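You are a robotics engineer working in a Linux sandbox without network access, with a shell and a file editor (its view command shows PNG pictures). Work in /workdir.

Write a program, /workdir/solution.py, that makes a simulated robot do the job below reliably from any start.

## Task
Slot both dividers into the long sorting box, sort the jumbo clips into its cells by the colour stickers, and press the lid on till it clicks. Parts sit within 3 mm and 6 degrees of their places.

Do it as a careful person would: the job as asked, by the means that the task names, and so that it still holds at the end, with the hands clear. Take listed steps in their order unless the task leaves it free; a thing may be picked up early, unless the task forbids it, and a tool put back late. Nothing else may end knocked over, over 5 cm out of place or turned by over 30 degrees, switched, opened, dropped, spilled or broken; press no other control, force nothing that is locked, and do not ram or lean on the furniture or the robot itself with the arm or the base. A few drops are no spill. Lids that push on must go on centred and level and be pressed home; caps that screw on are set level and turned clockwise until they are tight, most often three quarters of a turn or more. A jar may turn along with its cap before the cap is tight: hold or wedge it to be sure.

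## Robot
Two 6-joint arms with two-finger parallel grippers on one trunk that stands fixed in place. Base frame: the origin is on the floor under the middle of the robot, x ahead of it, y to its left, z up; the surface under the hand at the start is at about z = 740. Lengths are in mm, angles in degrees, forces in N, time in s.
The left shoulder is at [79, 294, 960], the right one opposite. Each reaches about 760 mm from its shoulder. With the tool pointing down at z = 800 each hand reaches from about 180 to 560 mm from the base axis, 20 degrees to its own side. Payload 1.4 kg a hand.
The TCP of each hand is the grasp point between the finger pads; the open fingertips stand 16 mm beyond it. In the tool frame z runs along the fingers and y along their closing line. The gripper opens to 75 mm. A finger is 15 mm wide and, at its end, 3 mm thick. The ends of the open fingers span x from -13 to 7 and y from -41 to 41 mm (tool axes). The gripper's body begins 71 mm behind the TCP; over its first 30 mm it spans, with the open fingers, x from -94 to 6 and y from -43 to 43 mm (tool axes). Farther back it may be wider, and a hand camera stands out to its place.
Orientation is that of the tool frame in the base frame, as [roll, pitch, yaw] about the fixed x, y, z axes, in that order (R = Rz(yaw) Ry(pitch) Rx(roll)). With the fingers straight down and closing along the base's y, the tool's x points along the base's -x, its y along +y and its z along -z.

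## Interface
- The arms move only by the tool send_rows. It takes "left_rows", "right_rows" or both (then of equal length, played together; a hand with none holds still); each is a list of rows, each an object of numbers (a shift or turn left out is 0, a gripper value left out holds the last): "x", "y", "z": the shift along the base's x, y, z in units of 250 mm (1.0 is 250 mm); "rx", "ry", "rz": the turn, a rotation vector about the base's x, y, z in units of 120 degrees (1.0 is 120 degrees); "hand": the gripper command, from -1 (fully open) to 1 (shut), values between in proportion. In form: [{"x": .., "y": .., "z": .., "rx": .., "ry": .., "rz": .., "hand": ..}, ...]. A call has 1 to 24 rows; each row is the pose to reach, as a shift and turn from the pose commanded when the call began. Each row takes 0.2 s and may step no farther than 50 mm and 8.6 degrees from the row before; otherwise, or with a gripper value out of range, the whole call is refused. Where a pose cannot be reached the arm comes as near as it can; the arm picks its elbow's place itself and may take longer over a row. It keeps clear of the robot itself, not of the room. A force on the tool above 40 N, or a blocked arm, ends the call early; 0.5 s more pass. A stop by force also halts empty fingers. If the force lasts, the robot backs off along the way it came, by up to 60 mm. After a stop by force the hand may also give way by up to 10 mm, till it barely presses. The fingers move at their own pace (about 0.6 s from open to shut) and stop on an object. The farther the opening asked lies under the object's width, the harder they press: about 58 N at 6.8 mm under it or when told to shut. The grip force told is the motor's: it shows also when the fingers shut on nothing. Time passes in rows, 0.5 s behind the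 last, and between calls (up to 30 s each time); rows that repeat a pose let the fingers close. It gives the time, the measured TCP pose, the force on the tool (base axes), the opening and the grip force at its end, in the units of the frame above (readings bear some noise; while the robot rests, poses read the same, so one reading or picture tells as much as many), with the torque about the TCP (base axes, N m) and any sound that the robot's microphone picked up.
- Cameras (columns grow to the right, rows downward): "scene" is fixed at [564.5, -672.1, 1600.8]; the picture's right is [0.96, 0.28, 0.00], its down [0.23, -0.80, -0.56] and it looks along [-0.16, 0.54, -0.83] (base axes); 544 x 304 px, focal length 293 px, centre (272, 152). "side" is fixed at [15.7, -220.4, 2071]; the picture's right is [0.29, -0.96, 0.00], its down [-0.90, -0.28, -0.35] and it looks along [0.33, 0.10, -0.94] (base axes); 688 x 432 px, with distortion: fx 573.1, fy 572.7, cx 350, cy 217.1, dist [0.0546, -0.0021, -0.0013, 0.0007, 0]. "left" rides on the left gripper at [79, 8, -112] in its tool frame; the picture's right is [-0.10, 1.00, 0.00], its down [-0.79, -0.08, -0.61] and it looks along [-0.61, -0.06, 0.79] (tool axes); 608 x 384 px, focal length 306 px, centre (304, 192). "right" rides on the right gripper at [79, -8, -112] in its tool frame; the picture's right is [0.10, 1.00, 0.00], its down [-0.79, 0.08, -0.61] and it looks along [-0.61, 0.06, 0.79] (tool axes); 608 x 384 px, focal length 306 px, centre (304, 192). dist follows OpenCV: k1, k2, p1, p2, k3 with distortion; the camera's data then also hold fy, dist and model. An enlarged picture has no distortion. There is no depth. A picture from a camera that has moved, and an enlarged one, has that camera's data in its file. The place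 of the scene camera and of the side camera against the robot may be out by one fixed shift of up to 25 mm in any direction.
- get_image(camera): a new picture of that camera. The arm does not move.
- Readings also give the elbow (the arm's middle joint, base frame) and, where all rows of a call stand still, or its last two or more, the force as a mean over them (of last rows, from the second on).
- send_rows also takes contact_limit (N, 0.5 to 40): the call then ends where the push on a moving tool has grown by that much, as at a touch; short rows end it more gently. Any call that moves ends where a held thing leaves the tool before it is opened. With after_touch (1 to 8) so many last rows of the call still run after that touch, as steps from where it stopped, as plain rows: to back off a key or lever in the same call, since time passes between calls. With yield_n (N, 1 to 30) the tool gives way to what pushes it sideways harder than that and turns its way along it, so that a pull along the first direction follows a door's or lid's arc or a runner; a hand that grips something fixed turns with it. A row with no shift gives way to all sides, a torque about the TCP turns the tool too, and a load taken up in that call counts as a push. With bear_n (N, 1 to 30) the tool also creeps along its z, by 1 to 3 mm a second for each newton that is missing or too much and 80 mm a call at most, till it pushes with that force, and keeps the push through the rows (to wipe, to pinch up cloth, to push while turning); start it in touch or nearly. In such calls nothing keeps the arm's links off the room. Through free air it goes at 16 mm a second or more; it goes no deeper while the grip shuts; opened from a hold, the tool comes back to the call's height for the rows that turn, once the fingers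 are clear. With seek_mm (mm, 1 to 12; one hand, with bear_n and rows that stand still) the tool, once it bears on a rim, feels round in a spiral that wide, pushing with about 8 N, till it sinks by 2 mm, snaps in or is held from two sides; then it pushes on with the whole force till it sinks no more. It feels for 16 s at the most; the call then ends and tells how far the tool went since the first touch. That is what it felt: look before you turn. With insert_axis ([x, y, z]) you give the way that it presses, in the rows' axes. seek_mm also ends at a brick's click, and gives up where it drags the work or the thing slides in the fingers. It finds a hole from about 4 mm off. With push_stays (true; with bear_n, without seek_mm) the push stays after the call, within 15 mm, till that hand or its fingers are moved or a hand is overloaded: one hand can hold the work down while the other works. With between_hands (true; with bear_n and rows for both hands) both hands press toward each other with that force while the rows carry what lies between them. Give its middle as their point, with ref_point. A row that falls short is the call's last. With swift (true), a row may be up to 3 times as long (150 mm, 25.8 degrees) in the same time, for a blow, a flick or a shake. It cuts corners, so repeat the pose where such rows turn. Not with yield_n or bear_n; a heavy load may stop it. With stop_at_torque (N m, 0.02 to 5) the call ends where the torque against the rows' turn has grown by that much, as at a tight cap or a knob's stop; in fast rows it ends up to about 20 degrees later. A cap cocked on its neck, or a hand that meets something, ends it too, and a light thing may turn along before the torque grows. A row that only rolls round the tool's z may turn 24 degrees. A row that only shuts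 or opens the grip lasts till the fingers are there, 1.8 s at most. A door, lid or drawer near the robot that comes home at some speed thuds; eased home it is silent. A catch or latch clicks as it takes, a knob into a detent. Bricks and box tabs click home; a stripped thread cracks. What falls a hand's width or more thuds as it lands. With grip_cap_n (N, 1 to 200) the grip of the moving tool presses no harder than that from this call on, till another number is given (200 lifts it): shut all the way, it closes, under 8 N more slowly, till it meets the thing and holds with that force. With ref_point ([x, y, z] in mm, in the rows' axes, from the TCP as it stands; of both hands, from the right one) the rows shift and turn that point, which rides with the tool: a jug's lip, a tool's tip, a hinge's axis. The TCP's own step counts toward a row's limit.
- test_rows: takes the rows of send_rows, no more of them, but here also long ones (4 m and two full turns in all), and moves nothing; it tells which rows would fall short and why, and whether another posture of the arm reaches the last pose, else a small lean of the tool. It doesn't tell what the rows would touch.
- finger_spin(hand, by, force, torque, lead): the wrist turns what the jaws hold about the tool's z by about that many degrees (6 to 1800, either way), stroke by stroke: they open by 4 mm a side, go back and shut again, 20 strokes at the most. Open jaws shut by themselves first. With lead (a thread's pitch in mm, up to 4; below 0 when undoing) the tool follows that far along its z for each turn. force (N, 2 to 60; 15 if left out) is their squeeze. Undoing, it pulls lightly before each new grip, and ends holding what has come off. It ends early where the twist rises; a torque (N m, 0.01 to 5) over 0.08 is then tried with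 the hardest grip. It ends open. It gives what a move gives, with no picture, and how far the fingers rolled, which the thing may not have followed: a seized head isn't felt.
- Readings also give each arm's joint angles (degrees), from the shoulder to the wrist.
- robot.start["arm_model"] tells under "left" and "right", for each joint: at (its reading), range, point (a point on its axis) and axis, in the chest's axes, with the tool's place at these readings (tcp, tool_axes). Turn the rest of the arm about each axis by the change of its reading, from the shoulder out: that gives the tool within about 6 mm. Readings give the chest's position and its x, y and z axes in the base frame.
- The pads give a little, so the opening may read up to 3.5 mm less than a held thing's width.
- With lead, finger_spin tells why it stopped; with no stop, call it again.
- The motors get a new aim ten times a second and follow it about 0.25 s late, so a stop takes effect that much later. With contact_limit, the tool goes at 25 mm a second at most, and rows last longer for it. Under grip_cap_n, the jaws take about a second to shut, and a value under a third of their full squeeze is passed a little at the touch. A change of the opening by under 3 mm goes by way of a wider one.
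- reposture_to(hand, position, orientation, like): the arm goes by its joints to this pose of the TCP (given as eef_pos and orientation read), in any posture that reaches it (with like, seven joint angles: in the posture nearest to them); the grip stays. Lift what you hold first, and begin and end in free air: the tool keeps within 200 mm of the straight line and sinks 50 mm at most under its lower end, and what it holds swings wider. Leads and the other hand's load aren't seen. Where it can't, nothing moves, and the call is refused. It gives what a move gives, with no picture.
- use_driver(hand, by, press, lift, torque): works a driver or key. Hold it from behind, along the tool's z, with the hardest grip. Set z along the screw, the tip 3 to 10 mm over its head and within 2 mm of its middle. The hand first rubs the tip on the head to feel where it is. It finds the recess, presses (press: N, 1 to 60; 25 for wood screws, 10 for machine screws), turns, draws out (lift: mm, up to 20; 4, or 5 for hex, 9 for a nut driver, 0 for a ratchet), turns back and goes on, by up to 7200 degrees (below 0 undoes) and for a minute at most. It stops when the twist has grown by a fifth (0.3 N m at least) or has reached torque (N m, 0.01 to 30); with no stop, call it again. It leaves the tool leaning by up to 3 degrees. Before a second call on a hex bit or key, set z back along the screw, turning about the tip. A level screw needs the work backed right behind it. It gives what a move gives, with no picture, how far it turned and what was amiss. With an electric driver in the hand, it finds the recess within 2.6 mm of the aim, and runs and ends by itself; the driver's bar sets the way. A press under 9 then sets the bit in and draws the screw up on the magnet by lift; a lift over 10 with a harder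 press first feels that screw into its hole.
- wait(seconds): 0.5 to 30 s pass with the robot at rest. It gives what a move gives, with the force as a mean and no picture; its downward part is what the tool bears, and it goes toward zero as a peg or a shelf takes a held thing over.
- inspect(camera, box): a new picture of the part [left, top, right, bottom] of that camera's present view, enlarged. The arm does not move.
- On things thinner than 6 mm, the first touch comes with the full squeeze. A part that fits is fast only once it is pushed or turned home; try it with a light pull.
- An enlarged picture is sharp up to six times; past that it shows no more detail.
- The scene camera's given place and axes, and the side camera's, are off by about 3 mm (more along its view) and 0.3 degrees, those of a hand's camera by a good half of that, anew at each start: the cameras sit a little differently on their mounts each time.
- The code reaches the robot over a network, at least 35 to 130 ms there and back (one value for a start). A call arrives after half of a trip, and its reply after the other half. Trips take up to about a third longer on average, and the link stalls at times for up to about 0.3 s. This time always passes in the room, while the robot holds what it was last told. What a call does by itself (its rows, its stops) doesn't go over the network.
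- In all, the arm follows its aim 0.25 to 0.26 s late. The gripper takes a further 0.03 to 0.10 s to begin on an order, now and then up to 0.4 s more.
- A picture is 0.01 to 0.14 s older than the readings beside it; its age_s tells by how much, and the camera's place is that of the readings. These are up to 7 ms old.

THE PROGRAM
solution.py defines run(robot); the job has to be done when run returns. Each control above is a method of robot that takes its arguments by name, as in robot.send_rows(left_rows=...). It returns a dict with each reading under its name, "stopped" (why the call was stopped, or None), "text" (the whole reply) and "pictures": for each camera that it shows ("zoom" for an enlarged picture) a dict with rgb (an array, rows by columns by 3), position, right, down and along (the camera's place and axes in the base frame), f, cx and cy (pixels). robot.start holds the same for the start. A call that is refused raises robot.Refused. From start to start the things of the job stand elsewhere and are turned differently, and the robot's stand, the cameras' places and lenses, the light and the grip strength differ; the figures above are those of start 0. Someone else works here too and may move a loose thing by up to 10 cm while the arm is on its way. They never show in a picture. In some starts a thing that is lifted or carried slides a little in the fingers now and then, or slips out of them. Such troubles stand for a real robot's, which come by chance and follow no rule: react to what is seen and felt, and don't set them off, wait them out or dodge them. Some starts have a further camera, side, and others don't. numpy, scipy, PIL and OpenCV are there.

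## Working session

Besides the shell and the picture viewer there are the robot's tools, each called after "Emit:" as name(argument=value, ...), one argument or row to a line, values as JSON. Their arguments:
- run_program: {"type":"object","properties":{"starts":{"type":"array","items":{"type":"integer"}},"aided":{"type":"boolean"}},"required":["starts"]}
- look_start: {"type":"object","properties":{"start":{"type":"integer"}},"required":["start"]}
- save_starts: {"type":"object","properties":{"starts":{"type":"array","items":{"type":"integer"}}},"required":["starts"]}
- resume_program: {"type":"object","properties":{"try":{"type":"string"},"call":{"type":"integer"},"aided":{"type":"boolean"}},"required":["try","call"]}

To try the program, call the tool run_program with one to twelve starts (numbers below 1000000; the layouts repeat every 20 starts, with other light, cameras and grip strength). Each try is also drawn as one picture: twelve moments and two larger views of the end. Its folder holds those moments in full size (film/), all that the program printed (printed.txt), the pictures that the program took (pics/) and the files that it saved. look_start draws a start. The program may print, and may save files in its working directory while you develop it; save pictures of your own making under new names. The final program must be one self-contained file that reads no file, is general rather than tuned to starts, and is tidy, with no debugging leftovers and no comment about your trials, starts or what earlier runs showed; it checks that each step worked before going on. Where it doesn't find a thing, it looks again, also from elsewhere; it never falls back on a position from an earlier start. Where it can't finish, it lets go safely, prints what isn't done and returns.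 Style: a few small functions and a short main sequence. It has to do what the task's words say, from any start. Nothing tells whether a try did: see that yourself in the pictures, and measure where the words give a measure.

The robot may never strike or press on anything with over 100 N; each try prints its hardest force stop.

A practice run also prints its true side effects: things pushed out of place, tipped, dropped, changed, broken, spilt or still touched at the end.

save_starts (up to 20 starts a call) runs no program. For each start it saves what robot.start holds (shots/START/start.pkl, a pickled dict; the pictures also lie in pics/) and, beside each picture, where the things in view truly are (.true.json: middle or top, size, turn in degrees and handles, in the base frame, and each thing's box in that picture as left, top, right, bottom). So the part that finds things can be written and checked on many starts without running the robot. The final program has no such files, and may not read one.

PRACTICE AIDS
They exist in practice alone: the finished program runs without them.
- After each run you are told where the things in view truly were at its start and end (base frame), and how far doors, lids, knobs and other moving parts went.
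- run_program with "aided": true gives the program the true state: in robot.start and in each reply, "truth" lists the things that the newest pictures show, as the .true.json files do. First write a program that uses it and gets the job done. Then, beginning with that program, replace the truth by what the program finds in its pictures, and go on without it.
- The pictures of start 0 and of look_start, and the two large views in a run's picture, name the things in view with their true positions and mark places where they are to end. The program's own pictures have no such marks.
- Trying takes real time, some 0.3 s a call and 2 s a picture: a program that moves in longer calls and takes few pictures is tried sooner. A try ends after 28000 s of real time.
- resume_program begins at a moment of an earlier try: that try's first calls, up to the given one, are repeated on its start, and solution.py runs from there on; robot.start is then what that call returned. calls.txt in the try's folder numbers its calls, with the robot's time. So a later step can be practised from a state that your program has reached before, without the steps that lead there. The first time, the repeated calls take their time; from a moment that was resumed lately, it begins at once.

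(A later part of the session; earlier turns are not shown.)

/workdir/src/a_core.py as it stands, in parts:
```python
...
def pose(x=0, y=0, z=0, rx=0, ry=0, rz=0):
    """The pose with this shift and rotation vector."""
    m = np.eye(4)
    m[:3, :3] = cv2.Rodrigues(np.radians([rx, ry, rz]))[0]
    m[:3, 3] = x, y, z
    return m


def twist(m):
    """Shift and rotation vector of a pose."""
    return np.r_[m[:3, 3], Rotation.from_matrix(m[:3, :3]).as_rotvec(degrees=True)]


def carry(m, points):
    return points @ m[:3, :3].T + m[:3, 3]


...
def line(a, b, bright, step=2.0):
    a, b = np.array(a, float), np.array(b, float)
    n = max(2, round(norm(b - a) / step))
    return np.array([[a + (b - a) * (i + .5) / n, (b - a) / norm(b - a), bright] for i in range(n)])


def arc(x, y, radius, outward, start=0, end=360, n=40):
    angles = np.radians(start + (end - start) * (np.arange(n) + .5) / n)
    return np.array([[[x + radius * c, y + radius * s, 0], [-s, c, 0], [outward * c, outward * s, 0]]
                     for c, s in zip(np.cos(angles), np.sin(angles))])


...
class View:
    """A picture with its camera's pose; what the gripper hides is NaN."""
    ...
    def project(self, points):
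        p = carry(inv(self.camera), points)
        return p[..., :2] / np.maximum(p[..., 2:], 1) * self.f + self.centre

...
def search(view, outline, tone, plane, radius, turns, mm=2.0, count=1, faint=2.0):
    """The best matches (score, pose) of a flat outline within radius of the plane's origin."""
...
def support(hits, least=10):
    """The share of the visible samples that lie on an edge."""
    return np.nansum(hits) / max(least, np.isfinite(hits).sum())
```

View /workdir/tmp/a.png

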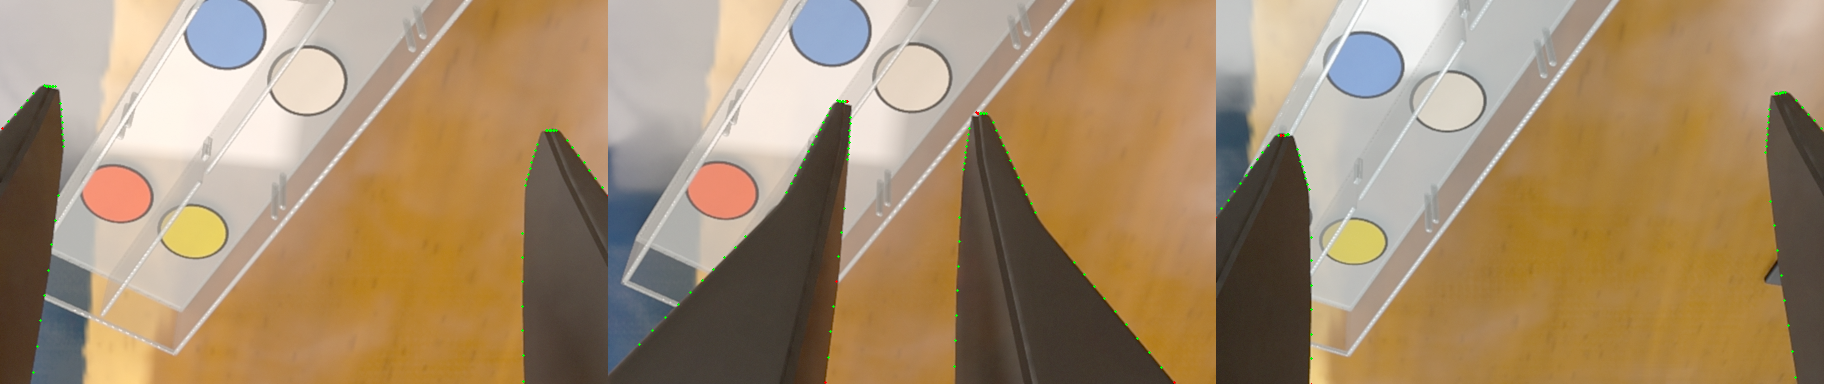

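```bash
cd /workdir; cat > src/b_arm.py <<'E'


# ---------------------------------------------------------------- one arm with its camera

TABLE = 740.0
TIP = 16.0                                          # from the TCP to the fingertips
DOWN = pose(ry=180)                                 # fingers down, camera toward the robot
FRICTION = np.array([.3, .85, .4, .4, .3, .45])     # degrees by which each joint trails its command
JOINTS = [0, 1, 3, 4, 5, 6]                         # the entries of the joint readings that move


def finger_outline(opening):
    edges = [((7, 2.9, 13), (7, 7.45, -12), (0, 1, 0), 2), ((7, 10.65, -20), (7, 19.85, -42), (0, 1, 0), 3),
             ((6.5, .6, 15.5), (6.5, 2.4, 15.5), (1, 0, 1), .25), ((4, .15, 16), (-5, .15, 16), (0, 0, 1), 1),
             ((-8.85, .1, 12), (-46.1, 1.4, -30), (-1, 0, 0), 4)]
    finger = np.vstack([line(*edge) for edge in edges])
    finger[:, 0, 1] += opening / 2
    return np.vstack([finger, finger * [1, -1, 1]])


def gripper_hulls(opening):
    """Convex pieces, in the tool frame, that cover the fingers and the body with a little to spare."""
    cuts = [np.array([[x, opening / 2 + y, z] for x in (7.6, back) for y in (-.6, outer)])
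            for z, back, outer in ((16.4, -7, 3.3), (-15, -35, 9), (-52, -68, 26), (-95, -95, 28))]
    finger = [np.vstack(cuts[i:i + 2]) for i in range(3)]
    body = np.array([[x, y, z] for x in (8, -95) for y in (-58, 58) for z in (-62, -95)])
    return finger + [piece * [1, -1, 1] for piece in finger] + [body]


class Trouble(Exception):
    """A step did not work."""


class Arm:
    """Moves one hand to true poses. Its joint offsets and camera mount are learnt from its own pictures."""

    def __init__(self, robot, side):
        self.robot, self.side = robot, side
        model, chest = robot.start['arm_model'][side], np.array(robot.start['chest position'])
        self.zero, self.limits, points, axes = (np.array(model[k])[JOINTS] for k in ('at', 'range', 'point', 'axis'))
        self.points, self.axes = points + chest, axes / norm(axes, axis=1)[:, None]
        turn = Rotation.from_matrix(np.transpose(model['tool_axes'])).as_rotvec(degrees=True)
        self.home = pose(*(model['tcp'] + chest), *turn)
        self.offsets, self.sightings, self.heard = np.zeros(6), [], ''
        self.read(robot.start)
        self.aim = self.joints
        self.lens = lens = robot.start['pictures'][side]
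        turn = Rotation.from_matrix(np.transpose([lens[k] for k in ('right', 'down', 'along')]))
        self.mount = inv(self.tool) @ pose(*lens['position'], *turn.as_rotvec(degrees=True))

    def chain(self, joints):
        """The displacement of each link from where it was at the start."""
        links = [np.eye(4)]
        for axis, point, angle in zip(self.axes, self.points, joints - self.zero):
            step = pose(0, 0, 0, *axis * angle)
            step[:3, 3] = point - step[:3, :3] @ point
            links.append(links[-1] @ step)
        return np.array(links[1:])

    def forward(self, joints):
        return self.chain(joints)[-1] @ self.home

    def solve(self, target, joints=(10, 40, 80, 55, 90, 0)):
        """The joint angles that give this pose, or None."""
        for _ in range(25):
            links = self.chain(joints)
            tool = links[-1] @ self.home
            miss = np.r_[target[:3, 3] - tool[:3, 3], twist(target @ inv(tool))[3:]]
            if abs(miss).max() < .002:
                return np.r_[joints[:5], (joints[5] + 180) % 360 - 180]
            axes, points = (np.einsum('kij,kj->ki', links[:, :3, :3], v) for v in (self.axes, self.points))
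            rates = np.c_[np.radians(np.cross(axes, tool[:3, 3] - points - links[:, :3, 3])), axes]
            step = np.linalg.solve(rates @ rates.T + 1e-4 * np.eye(6), rates @ miss)
            joints = joints + step * min(1, 25 / abs(step).max())
        return None

    def room(self, target):
        """Degrees left to the nearest joint limit at this pose; the elbow counts as ending short of straight."""
        joints = self.solve(target)
        if joints is None:
            return -99
        joints = joints - self.offsets
        return min(*(joints - self.limits[:, 0]), *(self.limits[:, 1] - joints), (joints[2] - 15) / 3)

    @property
    def tool(self):
        return self.forward(self.joints + self.offsets)

    def read(self, reply):
        turn = Rotation.from_euler('xyz', reply[self.side + '_orientation'], degrees=True).as_rotvec(degrees=True)
        rough = np.array(reply[self.side + '_joint angles'])[JOINTS]
        fine = self.solve(pose(*reply[self.side + '_eef_pos'], *turn), rough)
        self.joints = rough if fine is None else fine
        self.opening = reply[self.side + '_opening']
        self.heard += reply['text']

    def send(self, poses, opening=None, **options):
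        """Commands these poses, one to a row."""
        hand = {} if opening is None else {'hand': float(np.clip(1 - opening / 37.5, -1, 1))}
        for i in range(0, len(poses), 20):
            begin, part = self.forward(self.aim), poses[i:i + 20]
            rows = [np.r_[(m[:3, 3] - begin[:3, 3]) / 250, twist(m @ inv(begin))[3:] / 120].tolist() for m in part]
            rows = [dict(zip(('x', 'y', 'z', 'rx', 'ry', 'rz'), row), **hand) for row in rows]
            reply = self.robot.send_rows(**{self.side + '_rows': rows}, **options)
            self.read(reply)
            aim = self.solve(part[-1], self.joints)
            self.aim = self.joints if aim is None or reply['stopped'] else aim
            if reply['stopped']:
                raise Trouble(f'the {self.side} arm was stopped: {reply["stopped"]}')

    def look(self, points=None, masked=True):
        """A new view from this hand, enlarged as far as these points stay in it."""
        camera = self.tool @ self.mount
        if points is None:
            picture = self.robot.get_image(camera=self.side)['pictures'][self.side]
        else:
            size = np.array(self.lens['rgb'].shape[1::-1])
            pixels = View(self.lens, camera).project(points).clip(0, size)
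            half = size * max(1 / 6, *np.ptp(pixels, axis=0) / size) / 2
            middle = ((pixels.min(0) + pixels.max(0)) / 2).clip(half, size - half)
            box = np.r_[middle - half, middle + half].round().astype(int).tolist()
            picture = self.robot.inspect(camera=self.side, box=box)['pictures']['zoom']
        return View(picture, camera, [carry(self.tool, hull) for hull in gripper_hulls(self.opening) if masked])

    def find_fingers(self):
        """Corrects the camera's mount by where the open fingers show; tells if they were clear enough."""
        outline = finger_outline(self.opening)
        view = self.look(carry(self.tool, np.array([[7, -52, 28], [7, 52, 28], [7, 0, -30]])), masked=False)
        fingers, hits = fit(view, outline, brightest, self.tool, (4, 4, 4, .1, .1, .1), (6, 3, 1.5, .6))
        if support(hits) > .75:
            self.mount = inv(fingers) @ view.camera
        return support(hits) > .75
E
cat > tools/harness.py <<'E'


# ======== dev harness ========
import pickle as _pk, traceback as _tb, sys as _sys
np.set_printoptions(precision=2, suppress=True, linewidth=200)
_LOG, _FITS, _OUT = [], [], []
def dbg(*a): _OUT.append('[%d] ' % (len(_LOG) - 1) + ' '.join(('%.2f' % x) if isinstance(x, (float, np.floating)) else str(x) for x in a))
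def _slim(r): return {**r, 'pictures': {k: {a: b for a, b in p.items() if a != 'rgb'} for k, p in r['pictures'].items()}}
class _Rec:
    def __init__(s, robot):
        s.r = robot; s.start = robot.start; s.Refused = robot.Refused; _LOG.append(('start', {}, _slim(robot.start))); s.last = robot.start
    def __getattr__(s, n):
        f = getattr(s.r, n)
        def g(**k):
            r = f(**k); _LOG.append((n, k, _slim(r))); s.last = r
            for p in r['pictures'].values(): p['call'] = len(_LOG) - 1
            if r['stopped']: dbg('STOPPED', r['stopped'])
            for l in r['text'].split('\n'):
                if 'sound' in l or 'heard' in l or 'click' in l: dbg('SOUND', l)
            return r
        return g
_init = View.__init__
def _vinit(s, picture, *a): _init(s, picture, *a); s.call = picture.get('call', 0)
View.__init__ = _vinit
_fit = fit
def fit(view, outline, *a, **k):
    m, hits = _fit(view, outline, *a, **k)
    _FITS.append((view.call, _sys._getframe(1).f_code.co_name, view.project(carry(m, outline[:, 0])).astype(np.float32), hits.astype(np.float16), m, view.camera))
    return m, hits
_run = run
def run(robot):
    try: _run(_Rec(robot))
    except Exception: dbg(_tb.format_exc()); raise
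    finally:
        _pk.dump((_LOG, _FITS), open('log.pkl', 'wb')); open('dbg.txt', 'w').write('\n'.join(_OUT) + '\n')
E
cat > tmp/exp.py <<'E'
RING=np.vstack([arc(x*59.85,y*12.45,10.5,1) for x,y in [(-1,-1),(0,-1),(0,1),(1,-1),(1,1)]])
def things(r): return {t['name']:t for t in (r['truth']['things'] if isinstance(r['truth'],dict) else r['truth'])}
def run(robot):
    A=Arm(robot,'right'); t=things(robot.start)['long sorting box']; B=pose(*t['centre'][:2],741.3,rz=t['yaw'])
    yaw=(t['yaw']+60)%180-60
    G=pose(*t['centre'][:2],800,rz=yaw)@DOWN
    def ramp(a,b,n): return [A.forward(a+(b-a)*(i+1)/n) for i in range(n)]
    A.send(ramp(A.aim,A.solve(G),18))
    dbg(A.find_fingers())
    v=A.look(carry(B,RING[:,0]*1.3)); O=fit(v,RING,brightest,search(v,RING[::3],brightest,B,40,range(-10,11,2))[0][1],[5,5,10,5,5,5],(4,2,1,.5))[0]
    rng=np.random.default_rng(0); O0=O
    for S in ['direct','kick','back','backfast']:
        E=[];W=[]
        for i in range(16):
            d=rng.normal(0,1,3)*[1,1,1]-.1*(A.tool[:3,3]-G[:3,3]); goal=pose(*d)@A.tool; q=A.solve(goal,A.joints); dq=q-A.joints; s=np.sign(dq)*(abs(dq)>.02)
            aim=q+FRICTION*s
            if S=='direct': rows=ramp(A.aim,aim,2)
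            if S=='kick': rows=[A.forward(A.joints+s*np.maximum(abs(dq)+FRICTION,FRICTION*1.6)),A.forward(aim)]
            if S=='back': b=q-s*(FRICTION+.7); rows=ramp(b,b,2)+ramp(b,aim,4)
            if S=='backfast': b=q-s*(FRICTION+.7); rows=ramp(b,b,2)+ramp(b,aim,1)+ramp(aim,aim,1)
            A.send(rows); e=A.tool[:3,3]-goal[:3,3]; E.append(e); W.append(np.where(s,(A.joints-q)*s,np.nan))
            if S in('direct','back'):
                v=A.look(carry(O,RING[:,0]*1.1)); O,h=fit(v,RING,brightest,O,[5,5,10,5,5,5],(4,2,1,.5)); true=O0@inv(O)@A.tool
                dbg(S,d,e,s,'true-read',true[:3,3]-A.tool[:3,3],twist(true@inv(A.tool))[3:],support(h),(inv(A.tool)@np.r_[robot.last['pictures']['zoom']['position'],1])[:3])
        dbg('SUM',S,np.mean(E,0),np.std(E,0),np.nanmean(W,0),np.nanstd(W,0))
E
cat src/a_core.py src/b_arm.py tmp/exp.py tools/harness.py > solution.py
```

```text
(no output)
```

Emit:
run_program(
  starts=[10,32],
  aided=true,
)

```text
start 10: the program ran to its end; ended at 87 s after 99 calls; force stops 0; side effects: none; picture: runs/008_start10/film.png
truly, at the start (base frame, mm): long sorting box middle [374.0, -93.0, 750.0], turned -17.0 degrees; box divider middle [400.0, -194.0, 755.0], turned -78.0 degrees; box divider middle [410.0, -243.0, 755.0], turned -78.0 degrees; jumbo clip middle [325.0, 143.0, 751.0], turned -95.0 degrees; jumbo clip middle [325.0, 59.0, 751.0], turned 75.0 degrees; jumbo clip middle [371.0, 141.0, 751.0], turned -87.0 degrees; jumbo clip middle [370.0, 56.0, 751.0], turned 106.0 degrees; jumbo clip middle [414.0, 138.0, 751.0], turned -80.0 degrees; jumbo clip middle [412.0, 55.0, 751.0], turned 76.0 degrees; jumbo clip middle [459.0, 136.0, 751.0], turned 90.0 degrees; jumbo clip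 middle [460.0, 55.0, 751.0], turned -100.0 degrees; jumbo clip middle [507.0, 135.0, 751.0], turned -100.0 degrees; jumbo clip middle [503.0, 51.0, 751.0], turned -100.0 degrees; long box lid middle [586.0, -441.0, 744.0], turned -7.0 degrees; slotted block middle [405.0, -218.0, 747.0], turned -78.0 degrees; ribbed sorting mat middle [414.0, 97.0, 745.0], turned -91.0 degrees
truly, at the end (base frame, mm): long sorting box middle [374.0, -93.0, 750.0], turned -17.0 degrees; box divider middle [400.0, -194.0, 755.0], turned -78.0 degrees; box divider middle [410.0, -243.0, 755.0], turned -78.0 degrees; jumbo clip middle [325.0, 143.0, 751.0], turned -95.0 degrees; jumbo clip middle [325.0, 59.0, 751.0], turned 75.0 degrees; jumbo clip middle [371.0, 141.0, 751.0], turned -87.0 degrees; jumbo clip middle [370.0, 56.0, 751.0], turned 106.0 degrees; jumbo clip middle [414.0, 138.0, 751.0], turned -80.0 degrees; jumbo clip middle [412.0, 55.0, 751.0], turned 76.0 degrees; jumbo clip middle [459.0, 136.0, 751.0], turned 90.0 degrees; jumbo clip middle [460.0, 55.0, 751.0], turned -100.0 degrees; jumbo clip middle [507.0, 135.0, 751.0], turned -100.0 degrees; jumbo clip middle [503.0, 51.0, 751.0], turned -100.0 degrees; long box lid middle [586.0, -441.0, 744.0], turned -7.0 degrees; slotted block middle [405.0, -218.0, 747.0], turned -78.0 degrees; ribbed sorting mat middle [414.0, 97.0, 745.0], turned -91.0 degrees
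solution.py:338: RuntimeWarning: Mean of empty slice
  dbg('SUM',S,np.mean(E,0),np.std(E,0),np.nanmean(W,0),np.nanstd(W,0))
  var = nanvar(a, axis=axis, dtype=dtype, out=out, ddof=ddof,

start 32: the program ran to its end; ended at 93 s after 99 calls; force stops 0; side effects: none; picture: runs/008_start32/film.png
truly, at the start (base frame, mm): long sorting box middle [414.0, -110.0, 750.0], turned -27.0 degrees; box divider middle [317.0, -224.0, 755.0], turned -60.0 degrees; box divider middle [342.0, -268.0, 755.0], turned -60.0 degrees; jumbo clip middle [321.0, 186.0, 751.0], turned -106.0 degrees; jumbo clip middle [305.0, 103.0, 751.0], turned 65.0 degrees; jumbo clip middle [366.0, 175.0, 751.0], turned -97.0 degrees; jumbo clip middle [350.0, 93.0, 751.0], turned 95.0 degrees; jumbo clip middle [407.0, 164.0, 751.0], turned -90.0 degrees; jumbo clip middle [390.0, 83.0, 751.0], turned 65.0 degrees; jumbo clip middle [451.0, 154.0, 751.0], turned 80.0 degrees; jumbo clip middle [438.0, 74.0, 751.0], turned -111.0 degrees; jumbo clip middle [498.0, 145.0, 751.0], turned -110.0 degrees; jumbo clip middle [479.0, 63.0, 751.0], turned -110.0 degrees; long box lid middle [406.0, -394.0, 744.0], turned 10.0 degrees; ribbed sorting mat middle [400.0, 124.0, 745.0], turned -102.0 degrees; slotted block middle [330.0, -246.0, 747.0], turned -60.0 degrees
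truly, at the end (base frame, mm): long sorting box middle [414.0, -110.0, 750.0], turned -27.0 degrees; box divider middle [317.0, -224.0, 755.0], turned -60.0 degrees; box divider middle [342.0, -268.0, 755.0], turned -60.0 degrees; jumbo clip middle [321.0, 186.0, 751.0], turned -106.0 degrees; jumbo clip middle [305.0, 103.0, 751.0], turned 65.0 degrees; jumbo clip middle [366.0, 175.0, 751.0], turned -97.0 degrees; jumbo clip middle [350.0, 93.0, 751.0], turned 95.0 degrees; jumbo clip middle [407.0, 164.0, 751.0], turned -90.0 degrees; jumbo clip middle [390.0, 83.0, 751.0], turned 65.0 degrees; jumbo clip middle [451.0, 154.0, 751.0], turned 80.0 degrees; jumbo clip middle [438.0, 74.0, 751.0], turned -111.0 degrees; jumbo clip middle [498.0, 145.0, 751.0], turned -110.0 degrees; jumbo clip middle [479.0, 63.0, 751.0], turned -110.0 degrees; long box lid middle [406.0, -394.0, 744.0], turned 10.0 degrees; slotted block middle [330.0, -246.0, 747.0], turned -60.0 degrees; ribbed sorting mat middle [400.0, 124.0, 745.0], turned -102.0 degrees
solution.py:338: RuntimeWarning: Mean of empty slice
  dbg('SUM',S,np.mean(E,0),np.std(E,0),np.nanmean(W,0),np.nanstd(W,0))
  var = nanvar(a, axis=axis, dtype=dtype, out=out, ddof=ddof,
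```

```bash
cd /workdir; cat runs/008_start10/dbg.txt; grep SUM runs/008_start32/dbg.txt
```

```text
[2] True
[5] direct [-0.01 -0.4   0.01] [ 1.11 -0.9   0.99] [-1. -1.  1. -1. -0. -1.] true-read [-0.05 -0.09 -1.05] [-0.01  0.06 -0.04] 0.99 [  77.95   -6.74 -111.59]
[7] direct [-0.15 -0.68 -0.37] [ 0.95 -0.52  0.17] [-1. -1.  1. -1. -0. -1.] true-read [-0.09 -0.21 -0.84] [-0.02  0.1  -0.04] 1.00 [  78.02   -6.59 -111.78]
[9] direct [ 0.97  0.93 -1.41] [-1.27  1.07 -0.39] [ 1.  1. -1. -1.  0.  1.] true-read [ 0.94 -1.73 -0.32] [ 0.02  0.02 -0.29] 1.00 [  78.18   -6.56 -111.59]
[11] direct [-1.57 -0.84 -0.49] [1.67 0.74 0.79] [ 0. -1.  1. -1.  0.  0.] true-read [ 0.88 -1.62 -1.21] [ 0.    0.11 -0.19] 1.00 [  78.11   -6.75 -111.74]
[13] direct [-2.63 -0.43 -1.81] [ 0.34 -0.27 -0.99] [ 1. -1.  1. -1.  0.  1.] true-read [ 1.03 -1.82 -0.95] [-0.03  0.09 -0.28] 1.00 [  78.12   -6.61 -111.94]
[15] direct [-0.81 -0.68 -0.6 ] [ 1.41 -1.32 -0.  ] [-1. -1.  1. -1. -0. -1.] true-read [-0.16 -0.1  -1.29] [-0.07  0.13 -0.03] 1.00 [  78.17   -6.88 -111.59]
[17] direct [ 0.27  1.1  -0.35] [-2.07  0.3  -0.35] [ 1.  1. -1.  1.  0.  1.] true-read [ 1.46 -1.43 -0.3 ] [ 0.01  0.02 -0.31] 1.00 [  78.24   -6.55 -111.79]
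[19] direct [ 1.41 -0.75  0.2 ] [-0.71 -1.35 -1.4 ] [-1.  1. -1.  1. -0. -1.] true-read [ 0.78  0.8  -0.49] [ 0.11 -0.1  -0.09] 1.00 [  78.24   -6.59 -111.65]
[21] direct [ 0.87  0.22 -0.77] [-0.37 -0.12 -1.03] [-1.  1. -1. -0. -0. -1.] true-read [ 0.28  0.69 -0.2 ] [ 0.06 -0.02  0.01] 1.00 [  78.39   -6.7  -111.7 ]
[23] direct [-1.   -0.34  0.37] [0.9  1.24 0.03] [ 1. -1.  1. -1.  0.  1.] true-read [-0.05 -0.37 -1.1 ] [-0.12  0.19  0.04] 1.00 [  78.4    -6.41 -111.86]
[25] direct [-1.08 -0.18 -0.05] [ 0.08  1.68 -0.05] [ 1. -1.  1. -1.  0.  1.] true-read [ 0.9  -1.72 -1.37] [-0.18  0.12 -0.24] 1.00 [  78.12   -6.73 -111.57]
[27] direct [0.57 0.09 0.48] [-0.87 -2.79 -1.08] [-1.  1. -1.  1. -0. -1.] true-read [ 0.39  0.7  -0.56] [-0.07 -0.02  0.02] 1.00 [  78.38   -6.45 -111.72]
[29] direct [-0.59  0.02  0.96] [-1.41  1.18 -0.46] [ 1. -1.  1.  1.  0.  1.] true-read [ 1.76 -0.87 -1.08] [ 0.05 -0.01 -0.28] 1.00 [  78.27   -6.54 -112.06]
[31] direct [ 1.75 -1.23  1.64] [-1.25 -1.37 -0.44] [-1.  0. -1.  1.  0. -1.] true-read [ 0.57  0.83 -0.8 ] [ 0.1  -0.1  -0.05] 1.00 [  78.14   -6.54 -111.92]
[33] direct [1.56 1.07 0.27] [-1.96  1.13 -2.27] [ 1.  1. -1.  1. -0.  1.] true-read [ 1.25 -1.07 -0.53] [ 0.05  0.15 -0.28] 1.00 [  77.88   -6.81 -111.98]
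[35] direct [-0.06  1.53  2.17] [-2.04  0.07 -0.57] [ 1. -1. -1.  1. -0.  1.] true-read [ 1.84 -0.57 -1.  ] [ 0.12 -0.03 -0.2 ] 1.00 [  78.01   -6.57 -112.  ]
[35] SUM direct [-0.34 -0.08 -0.44] [1.24 1.2  0.78] [ 0.16  0.02 -0.12  0.09   nan  0.09] [0.11 0.16 0.14 0.12  nan 0.12]
[51] SUM kick [-0.58 -0.14 -0.8 ] [0.8  1.01 0.91] [0.12 0.02 0.03 0.25  nan 0.15] [0.08 0.18 0.18 0.16  nan 0.18]
[53] back [ 1.05 -0.69 -1.14] [-0.05 -0.71 -0.76] [-1.  1. -1. -1.  0. -1.] true-read [0.94 0.82 0.16] [ 0.02 -0.07  0.05] 1.00 [  78.07   -6.53 -111.78]
[55] back [-0.61  0.54  1.38] [-1.49 -0.24 -2.08] [ 1. -1.  0.  1. -0.  1.] true-read [ 2.17 -0.57 -0.86] [ 0.08 -0.11 -0.06] 1.00 [  78.35   -6.68 -112.08]
[57] back [ 0.84 -1.06  1.33] [-2.04 -0.54 -2.23] [-1. -1. -1.  1.  0. -1.] true-read [ 1.42  1.34 -0.93] [ 0.15 -0.08  0.16] 1.00 [  77.8    -6.81 -111.92]
[59] back [-0.16 -0.54  1.17] [-0.24 -1.26 -2.07] [-1. -1.  1.  1.  0. -1.] true-read [ 1.17  1.34 -0.58] [ 0.21 -0.11  0.14] 1.00 [  77.91   -7.05 -112.26]
[61] back [-1.09  0.74  0.06] [-0.61 -0.14 -1.46] [ 1. -1.  1. -1. -0.  1.] true-read [ 2.2  -0.59 -0.81] [ 0.12 -0.03 -0.09] 1.00 [  78.16   -6.48 -111.86]
[63] back [1.44 0.21 0.98] [-0.74 -1.21 -1.18] [-1.  1. -1.  1.  0. -1.] true-read [1.51 1.74 0.05] [ 0.18 -0.23  0.12] 1.00 [  78.22   -6.42 -111.9 ]
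[65] back [ 1.95 -0.37  2.22] [-0.75 -1.13 -1.02] [-1.  1. -1.  1.  0. -1.] true-read [1.55 1.46 0.05] [ 0.13 -0.17  0.15] 1.00 [  78.31   -6.74 -111.82]
[67] back [1.87 1.38 1.84] [-1.67 -0.78 -0.94] [ 1.  1. -1.  1. -0.  1.] true-read [ 2.64 -0.65  0.08] [ 0.26 -0.14 -0.02] 1.00 [  78.22   -6.73 -112.03]
[69] back [1.91 1.32 0.67] [-1.41  0.28 -0.77] [ 1.  1. -1.  1. -0.  1.] true-read [ 2.48 -0.18  0.31] [ 0.27 -0.16 -0.08] 1.00 [  78.32   -6.52 -112.14]
[71] back [-0.36  0.18 -0.17] [-0.44 -0.58 -1.03] [ 1. -1.  1. -1. -0.  1.] true-read [ 2.52 -0.51 -0.71] [ 0.12 -0.07 -0.08] 1.00 [  78.12   -6.45 -111.83]
[73] back [-0.27  0.62  0.15] [-1.63 -0.82 -1.25] [ 1. -0. -1.  1. -0.  1.] true-read [ 2.67 -0.3  -0.53] [ 0.11 -0.11 -0.03] 1.00 [  78.26   -6.65 -111.97]
[75] back [ 0.31 -0.66  1.1 ] [-0.51 -0.94 -0.2 ] [-1. -1. -1.  1.  0. -1.] true-read [ 1.49  1.51 -0.48] [ 0.13 -0.17  0.15] 1.00 [  78.17   -6.69 -112.24]
[77] back [1.72 1.86 0.73] [-1.72  0.54 -0.93] [ 1.  1. -1.  1. -0.  1.] true-read [ 2.76 -0.16  0.21] [ 0.3  -0.24 -0.06] 1.00 [  78.29   -6.7  -111.82]
[79] back [2.4  1.7  1.91] [-1.3   0.1  -1.21] [ 1.  1. -1.  1. -0.  1.] true-read [ 2.86 -0.17  0.32] [ 0.28 -0.19 -0.01] 1.00 [  78.22   -6.54 -112.03]
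[81] back [-1.12  1.35  1.03] [-0.08 -0.55 -1.43] [ 1. -1.  1.  1. -1.  1.] true-read [ 2.68 -0.58 -0.69] [ 0.12 -0.17  0.  ] 1.00 [  78.25   -6.52 -111.85]
[83] back [1.79 0.41 1.11] [ 0.11 -1.61 -0.71] [-1.  1. -1.  1.  0. -1.] true-read [1.87 1.49 0.41] [ 0.2  -0.26  0.15] 1.00 [  78.39   -6.59 -111.82]
[83] SUM back [-0.91 -0.6  -1.2 ] [0.67 0.57 0.53] [ 0.08 -0.09 -0.06  0.02 -0.18  0.04] [0.09 0.22 0.25 0.23 0.   0.13]
[99] SUM backfast [-0.69 -0.42 -0.67] [0.94 0.83 1.4 ] [ 0.01 -0.14 -0.05  0.1   0.    0.11] [0.11 0.25 0.24 0.22 0.1  0.17]
[35] SUM direct [-0.54 -0.14 -0.15] [1.22 1.01 0.5 ] [ 0.12 -0.08 -0.17  0.06   nan  0.05] [0.09 0.13 0.22 0.27  nan 0.12]
[51] SUM kick [-0.81 -0.37 -0.81] [1.38 1.15 1.14] [ 0.1   0.03 -0.13  0.15   nan  0.1 ] [0.06 0.23 0.23 0.15  nan 0.15]
[83] SUM back [-1.55 -1.04 -0.47] [0.62 0.46 0.77] [-0.02 -0.12 -0.24  0.12 -0.17  0.04] [0.07 0.14 0.28 0.22 0.11 0.19]
[99] SUM backfast [-1.42 -0.9   0.6 ] [1.08 0.75 0.8 ] [-0.1  -0.19 -0.27  0.12 -0.05  0.09] [0.07 0.19 0.28 0.23 0.18 0.16]
```

```bash
cd /workdir && ls -la . src tools tmp runs | head -120
```

```text
.:
total 60
drwxr-xr-x  9 agent agent  4096 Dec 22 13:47 .
drwxr-xr-x 22 root  root   4096 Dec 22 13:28 ..
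drwxr-xr-x  2 agent agent  4096 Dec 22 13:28 pics
drwxr-xr-x 16 agent agent  4096 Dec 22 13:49 runs
drwxr-xr-x 22 agent agent  4096 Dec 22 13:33 shots
-rw-r--r--  1 agent agent 18598 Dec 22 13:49 solution.py
drwxr-xr-x  2 agent agent  4096 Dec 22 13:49 src
drwxr-xr-x  3 agent agent  4096 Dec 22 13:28 start0
drwxr-xr-x  2 agent agent  4096 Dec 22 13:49 tmp
drwxr-xr-x  2 agent agent  4096 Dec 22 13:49 tools

runs:
total 64
drwxr-xr-x 16 agent agent 4096 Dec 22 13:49 .
drwxr-xr-x  9 agent agent 4096 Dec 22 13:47 ..
drwxr-xr-x  3 agent agent 4096 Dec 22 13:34 002_start9
drwxr-xr-x  4 agent agent 4096 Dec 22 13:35 003_start9
drwxr-xr-x  4 agent agent 4096 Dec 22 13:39 004_start10
drwxr-xr-x  4 agent agent 4096 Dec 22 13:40 004_start25
drwxr-xr-x  4 agent agent 4096 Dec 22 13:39 004_start4
drwxr-xr-x  4 agent agent 4096 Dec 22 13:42 005_start4
drwxr-xr-x  4 agent agent 4096 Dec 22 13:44 006_start4
drwxr-xr-x  4 agent agent 4096 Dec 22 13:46 007_start10
drwxr-xr-x  4 agent agent 4096 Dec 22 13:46 007_start23
drwxr-xr-x  4 agent agent 4096 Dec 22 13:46 007_start32
drwxr-xr-x  4 agent agent 4096 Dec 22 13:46 007_start39
drwxr-xr-x  4 agent agent 4096 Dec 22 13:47 007_start57
drwxr-xr-x  4 agent agent 4096 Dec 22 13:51 008_start10
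drwxr-xr-x  4 agent agent 4096 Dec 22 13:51 008_start32

src:
total 24
drwxr-xr-x 2 agent agent 4096 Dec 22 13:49 .
drwxr-xr-x 9 agent agent 4096 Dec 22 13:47 ..
-rw-r--r-- 1 agent agent 8013 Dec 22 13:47 a_core.py
-rw-r--r-- 1 agent agent 7025 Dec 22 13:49 b_arm.py

tmp:
total 29268
drwxr-xr-x 2 agent agent    4096 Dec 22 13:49 .
drwxr-xr-x 9 agent agent    4096 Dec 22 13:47 ..
-rw-r--r-- 1 agent agent     602 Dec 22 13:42 Ms.pkl
-rw-r--r-- 1 agent agent  856090 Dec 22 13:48 a.png
-rw-r--r-- 1 agent agent 3514758 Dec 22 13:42 b.png
-rw-r--r-- 1 agent agent    1884 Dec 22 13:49 exp.py
-rw-r--r-- 1 agent agent 3258064 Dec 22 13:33 m_left0.png
-rw-r--r-- 1 agent agent 3151281 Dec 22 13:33 m_left1.png
-rw-r--r-- 1 agent agent 3375148 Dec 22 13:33 m_right0.png
-rw-r--r-- 1 agent agent 3196472 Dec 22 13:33 m_right1.png
-rw-r--r-- 1 agent agent 3198811 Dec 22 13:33 m_scene0.png
-rw-r--r-- 1 agent agent 3222835 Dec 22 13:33 m_scene1.png
-rw-r--r-- 1 agent agent 3083965 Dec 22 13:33 m_side0.png
-rw-r--r-- 1 agent agent 3070406 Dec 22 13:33 m_side1.png
-rw-r--r-- 1 agent agent    2321 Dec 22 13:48 t.py

tools:
total 28
drwxr-xr-x 2 agent agent 4096 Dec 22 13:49 .
drwxr-xr-x 9 agent agent 4096 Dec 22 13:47 ..
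-rw-r--r-- 1 agent agent 4089 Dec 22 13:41 base.py
-rw-r--r-- 1 agent agent 1676 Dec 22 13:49 harness.py
-rw-r--r-- 1 agent agent 1113 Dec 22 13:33 layouts.py
-rw-r--r-- 1 agent agent  625 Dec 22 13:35 mont.py
-rw-r--r-- 1 agent agent 3836 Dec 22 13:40 vis0.py
```

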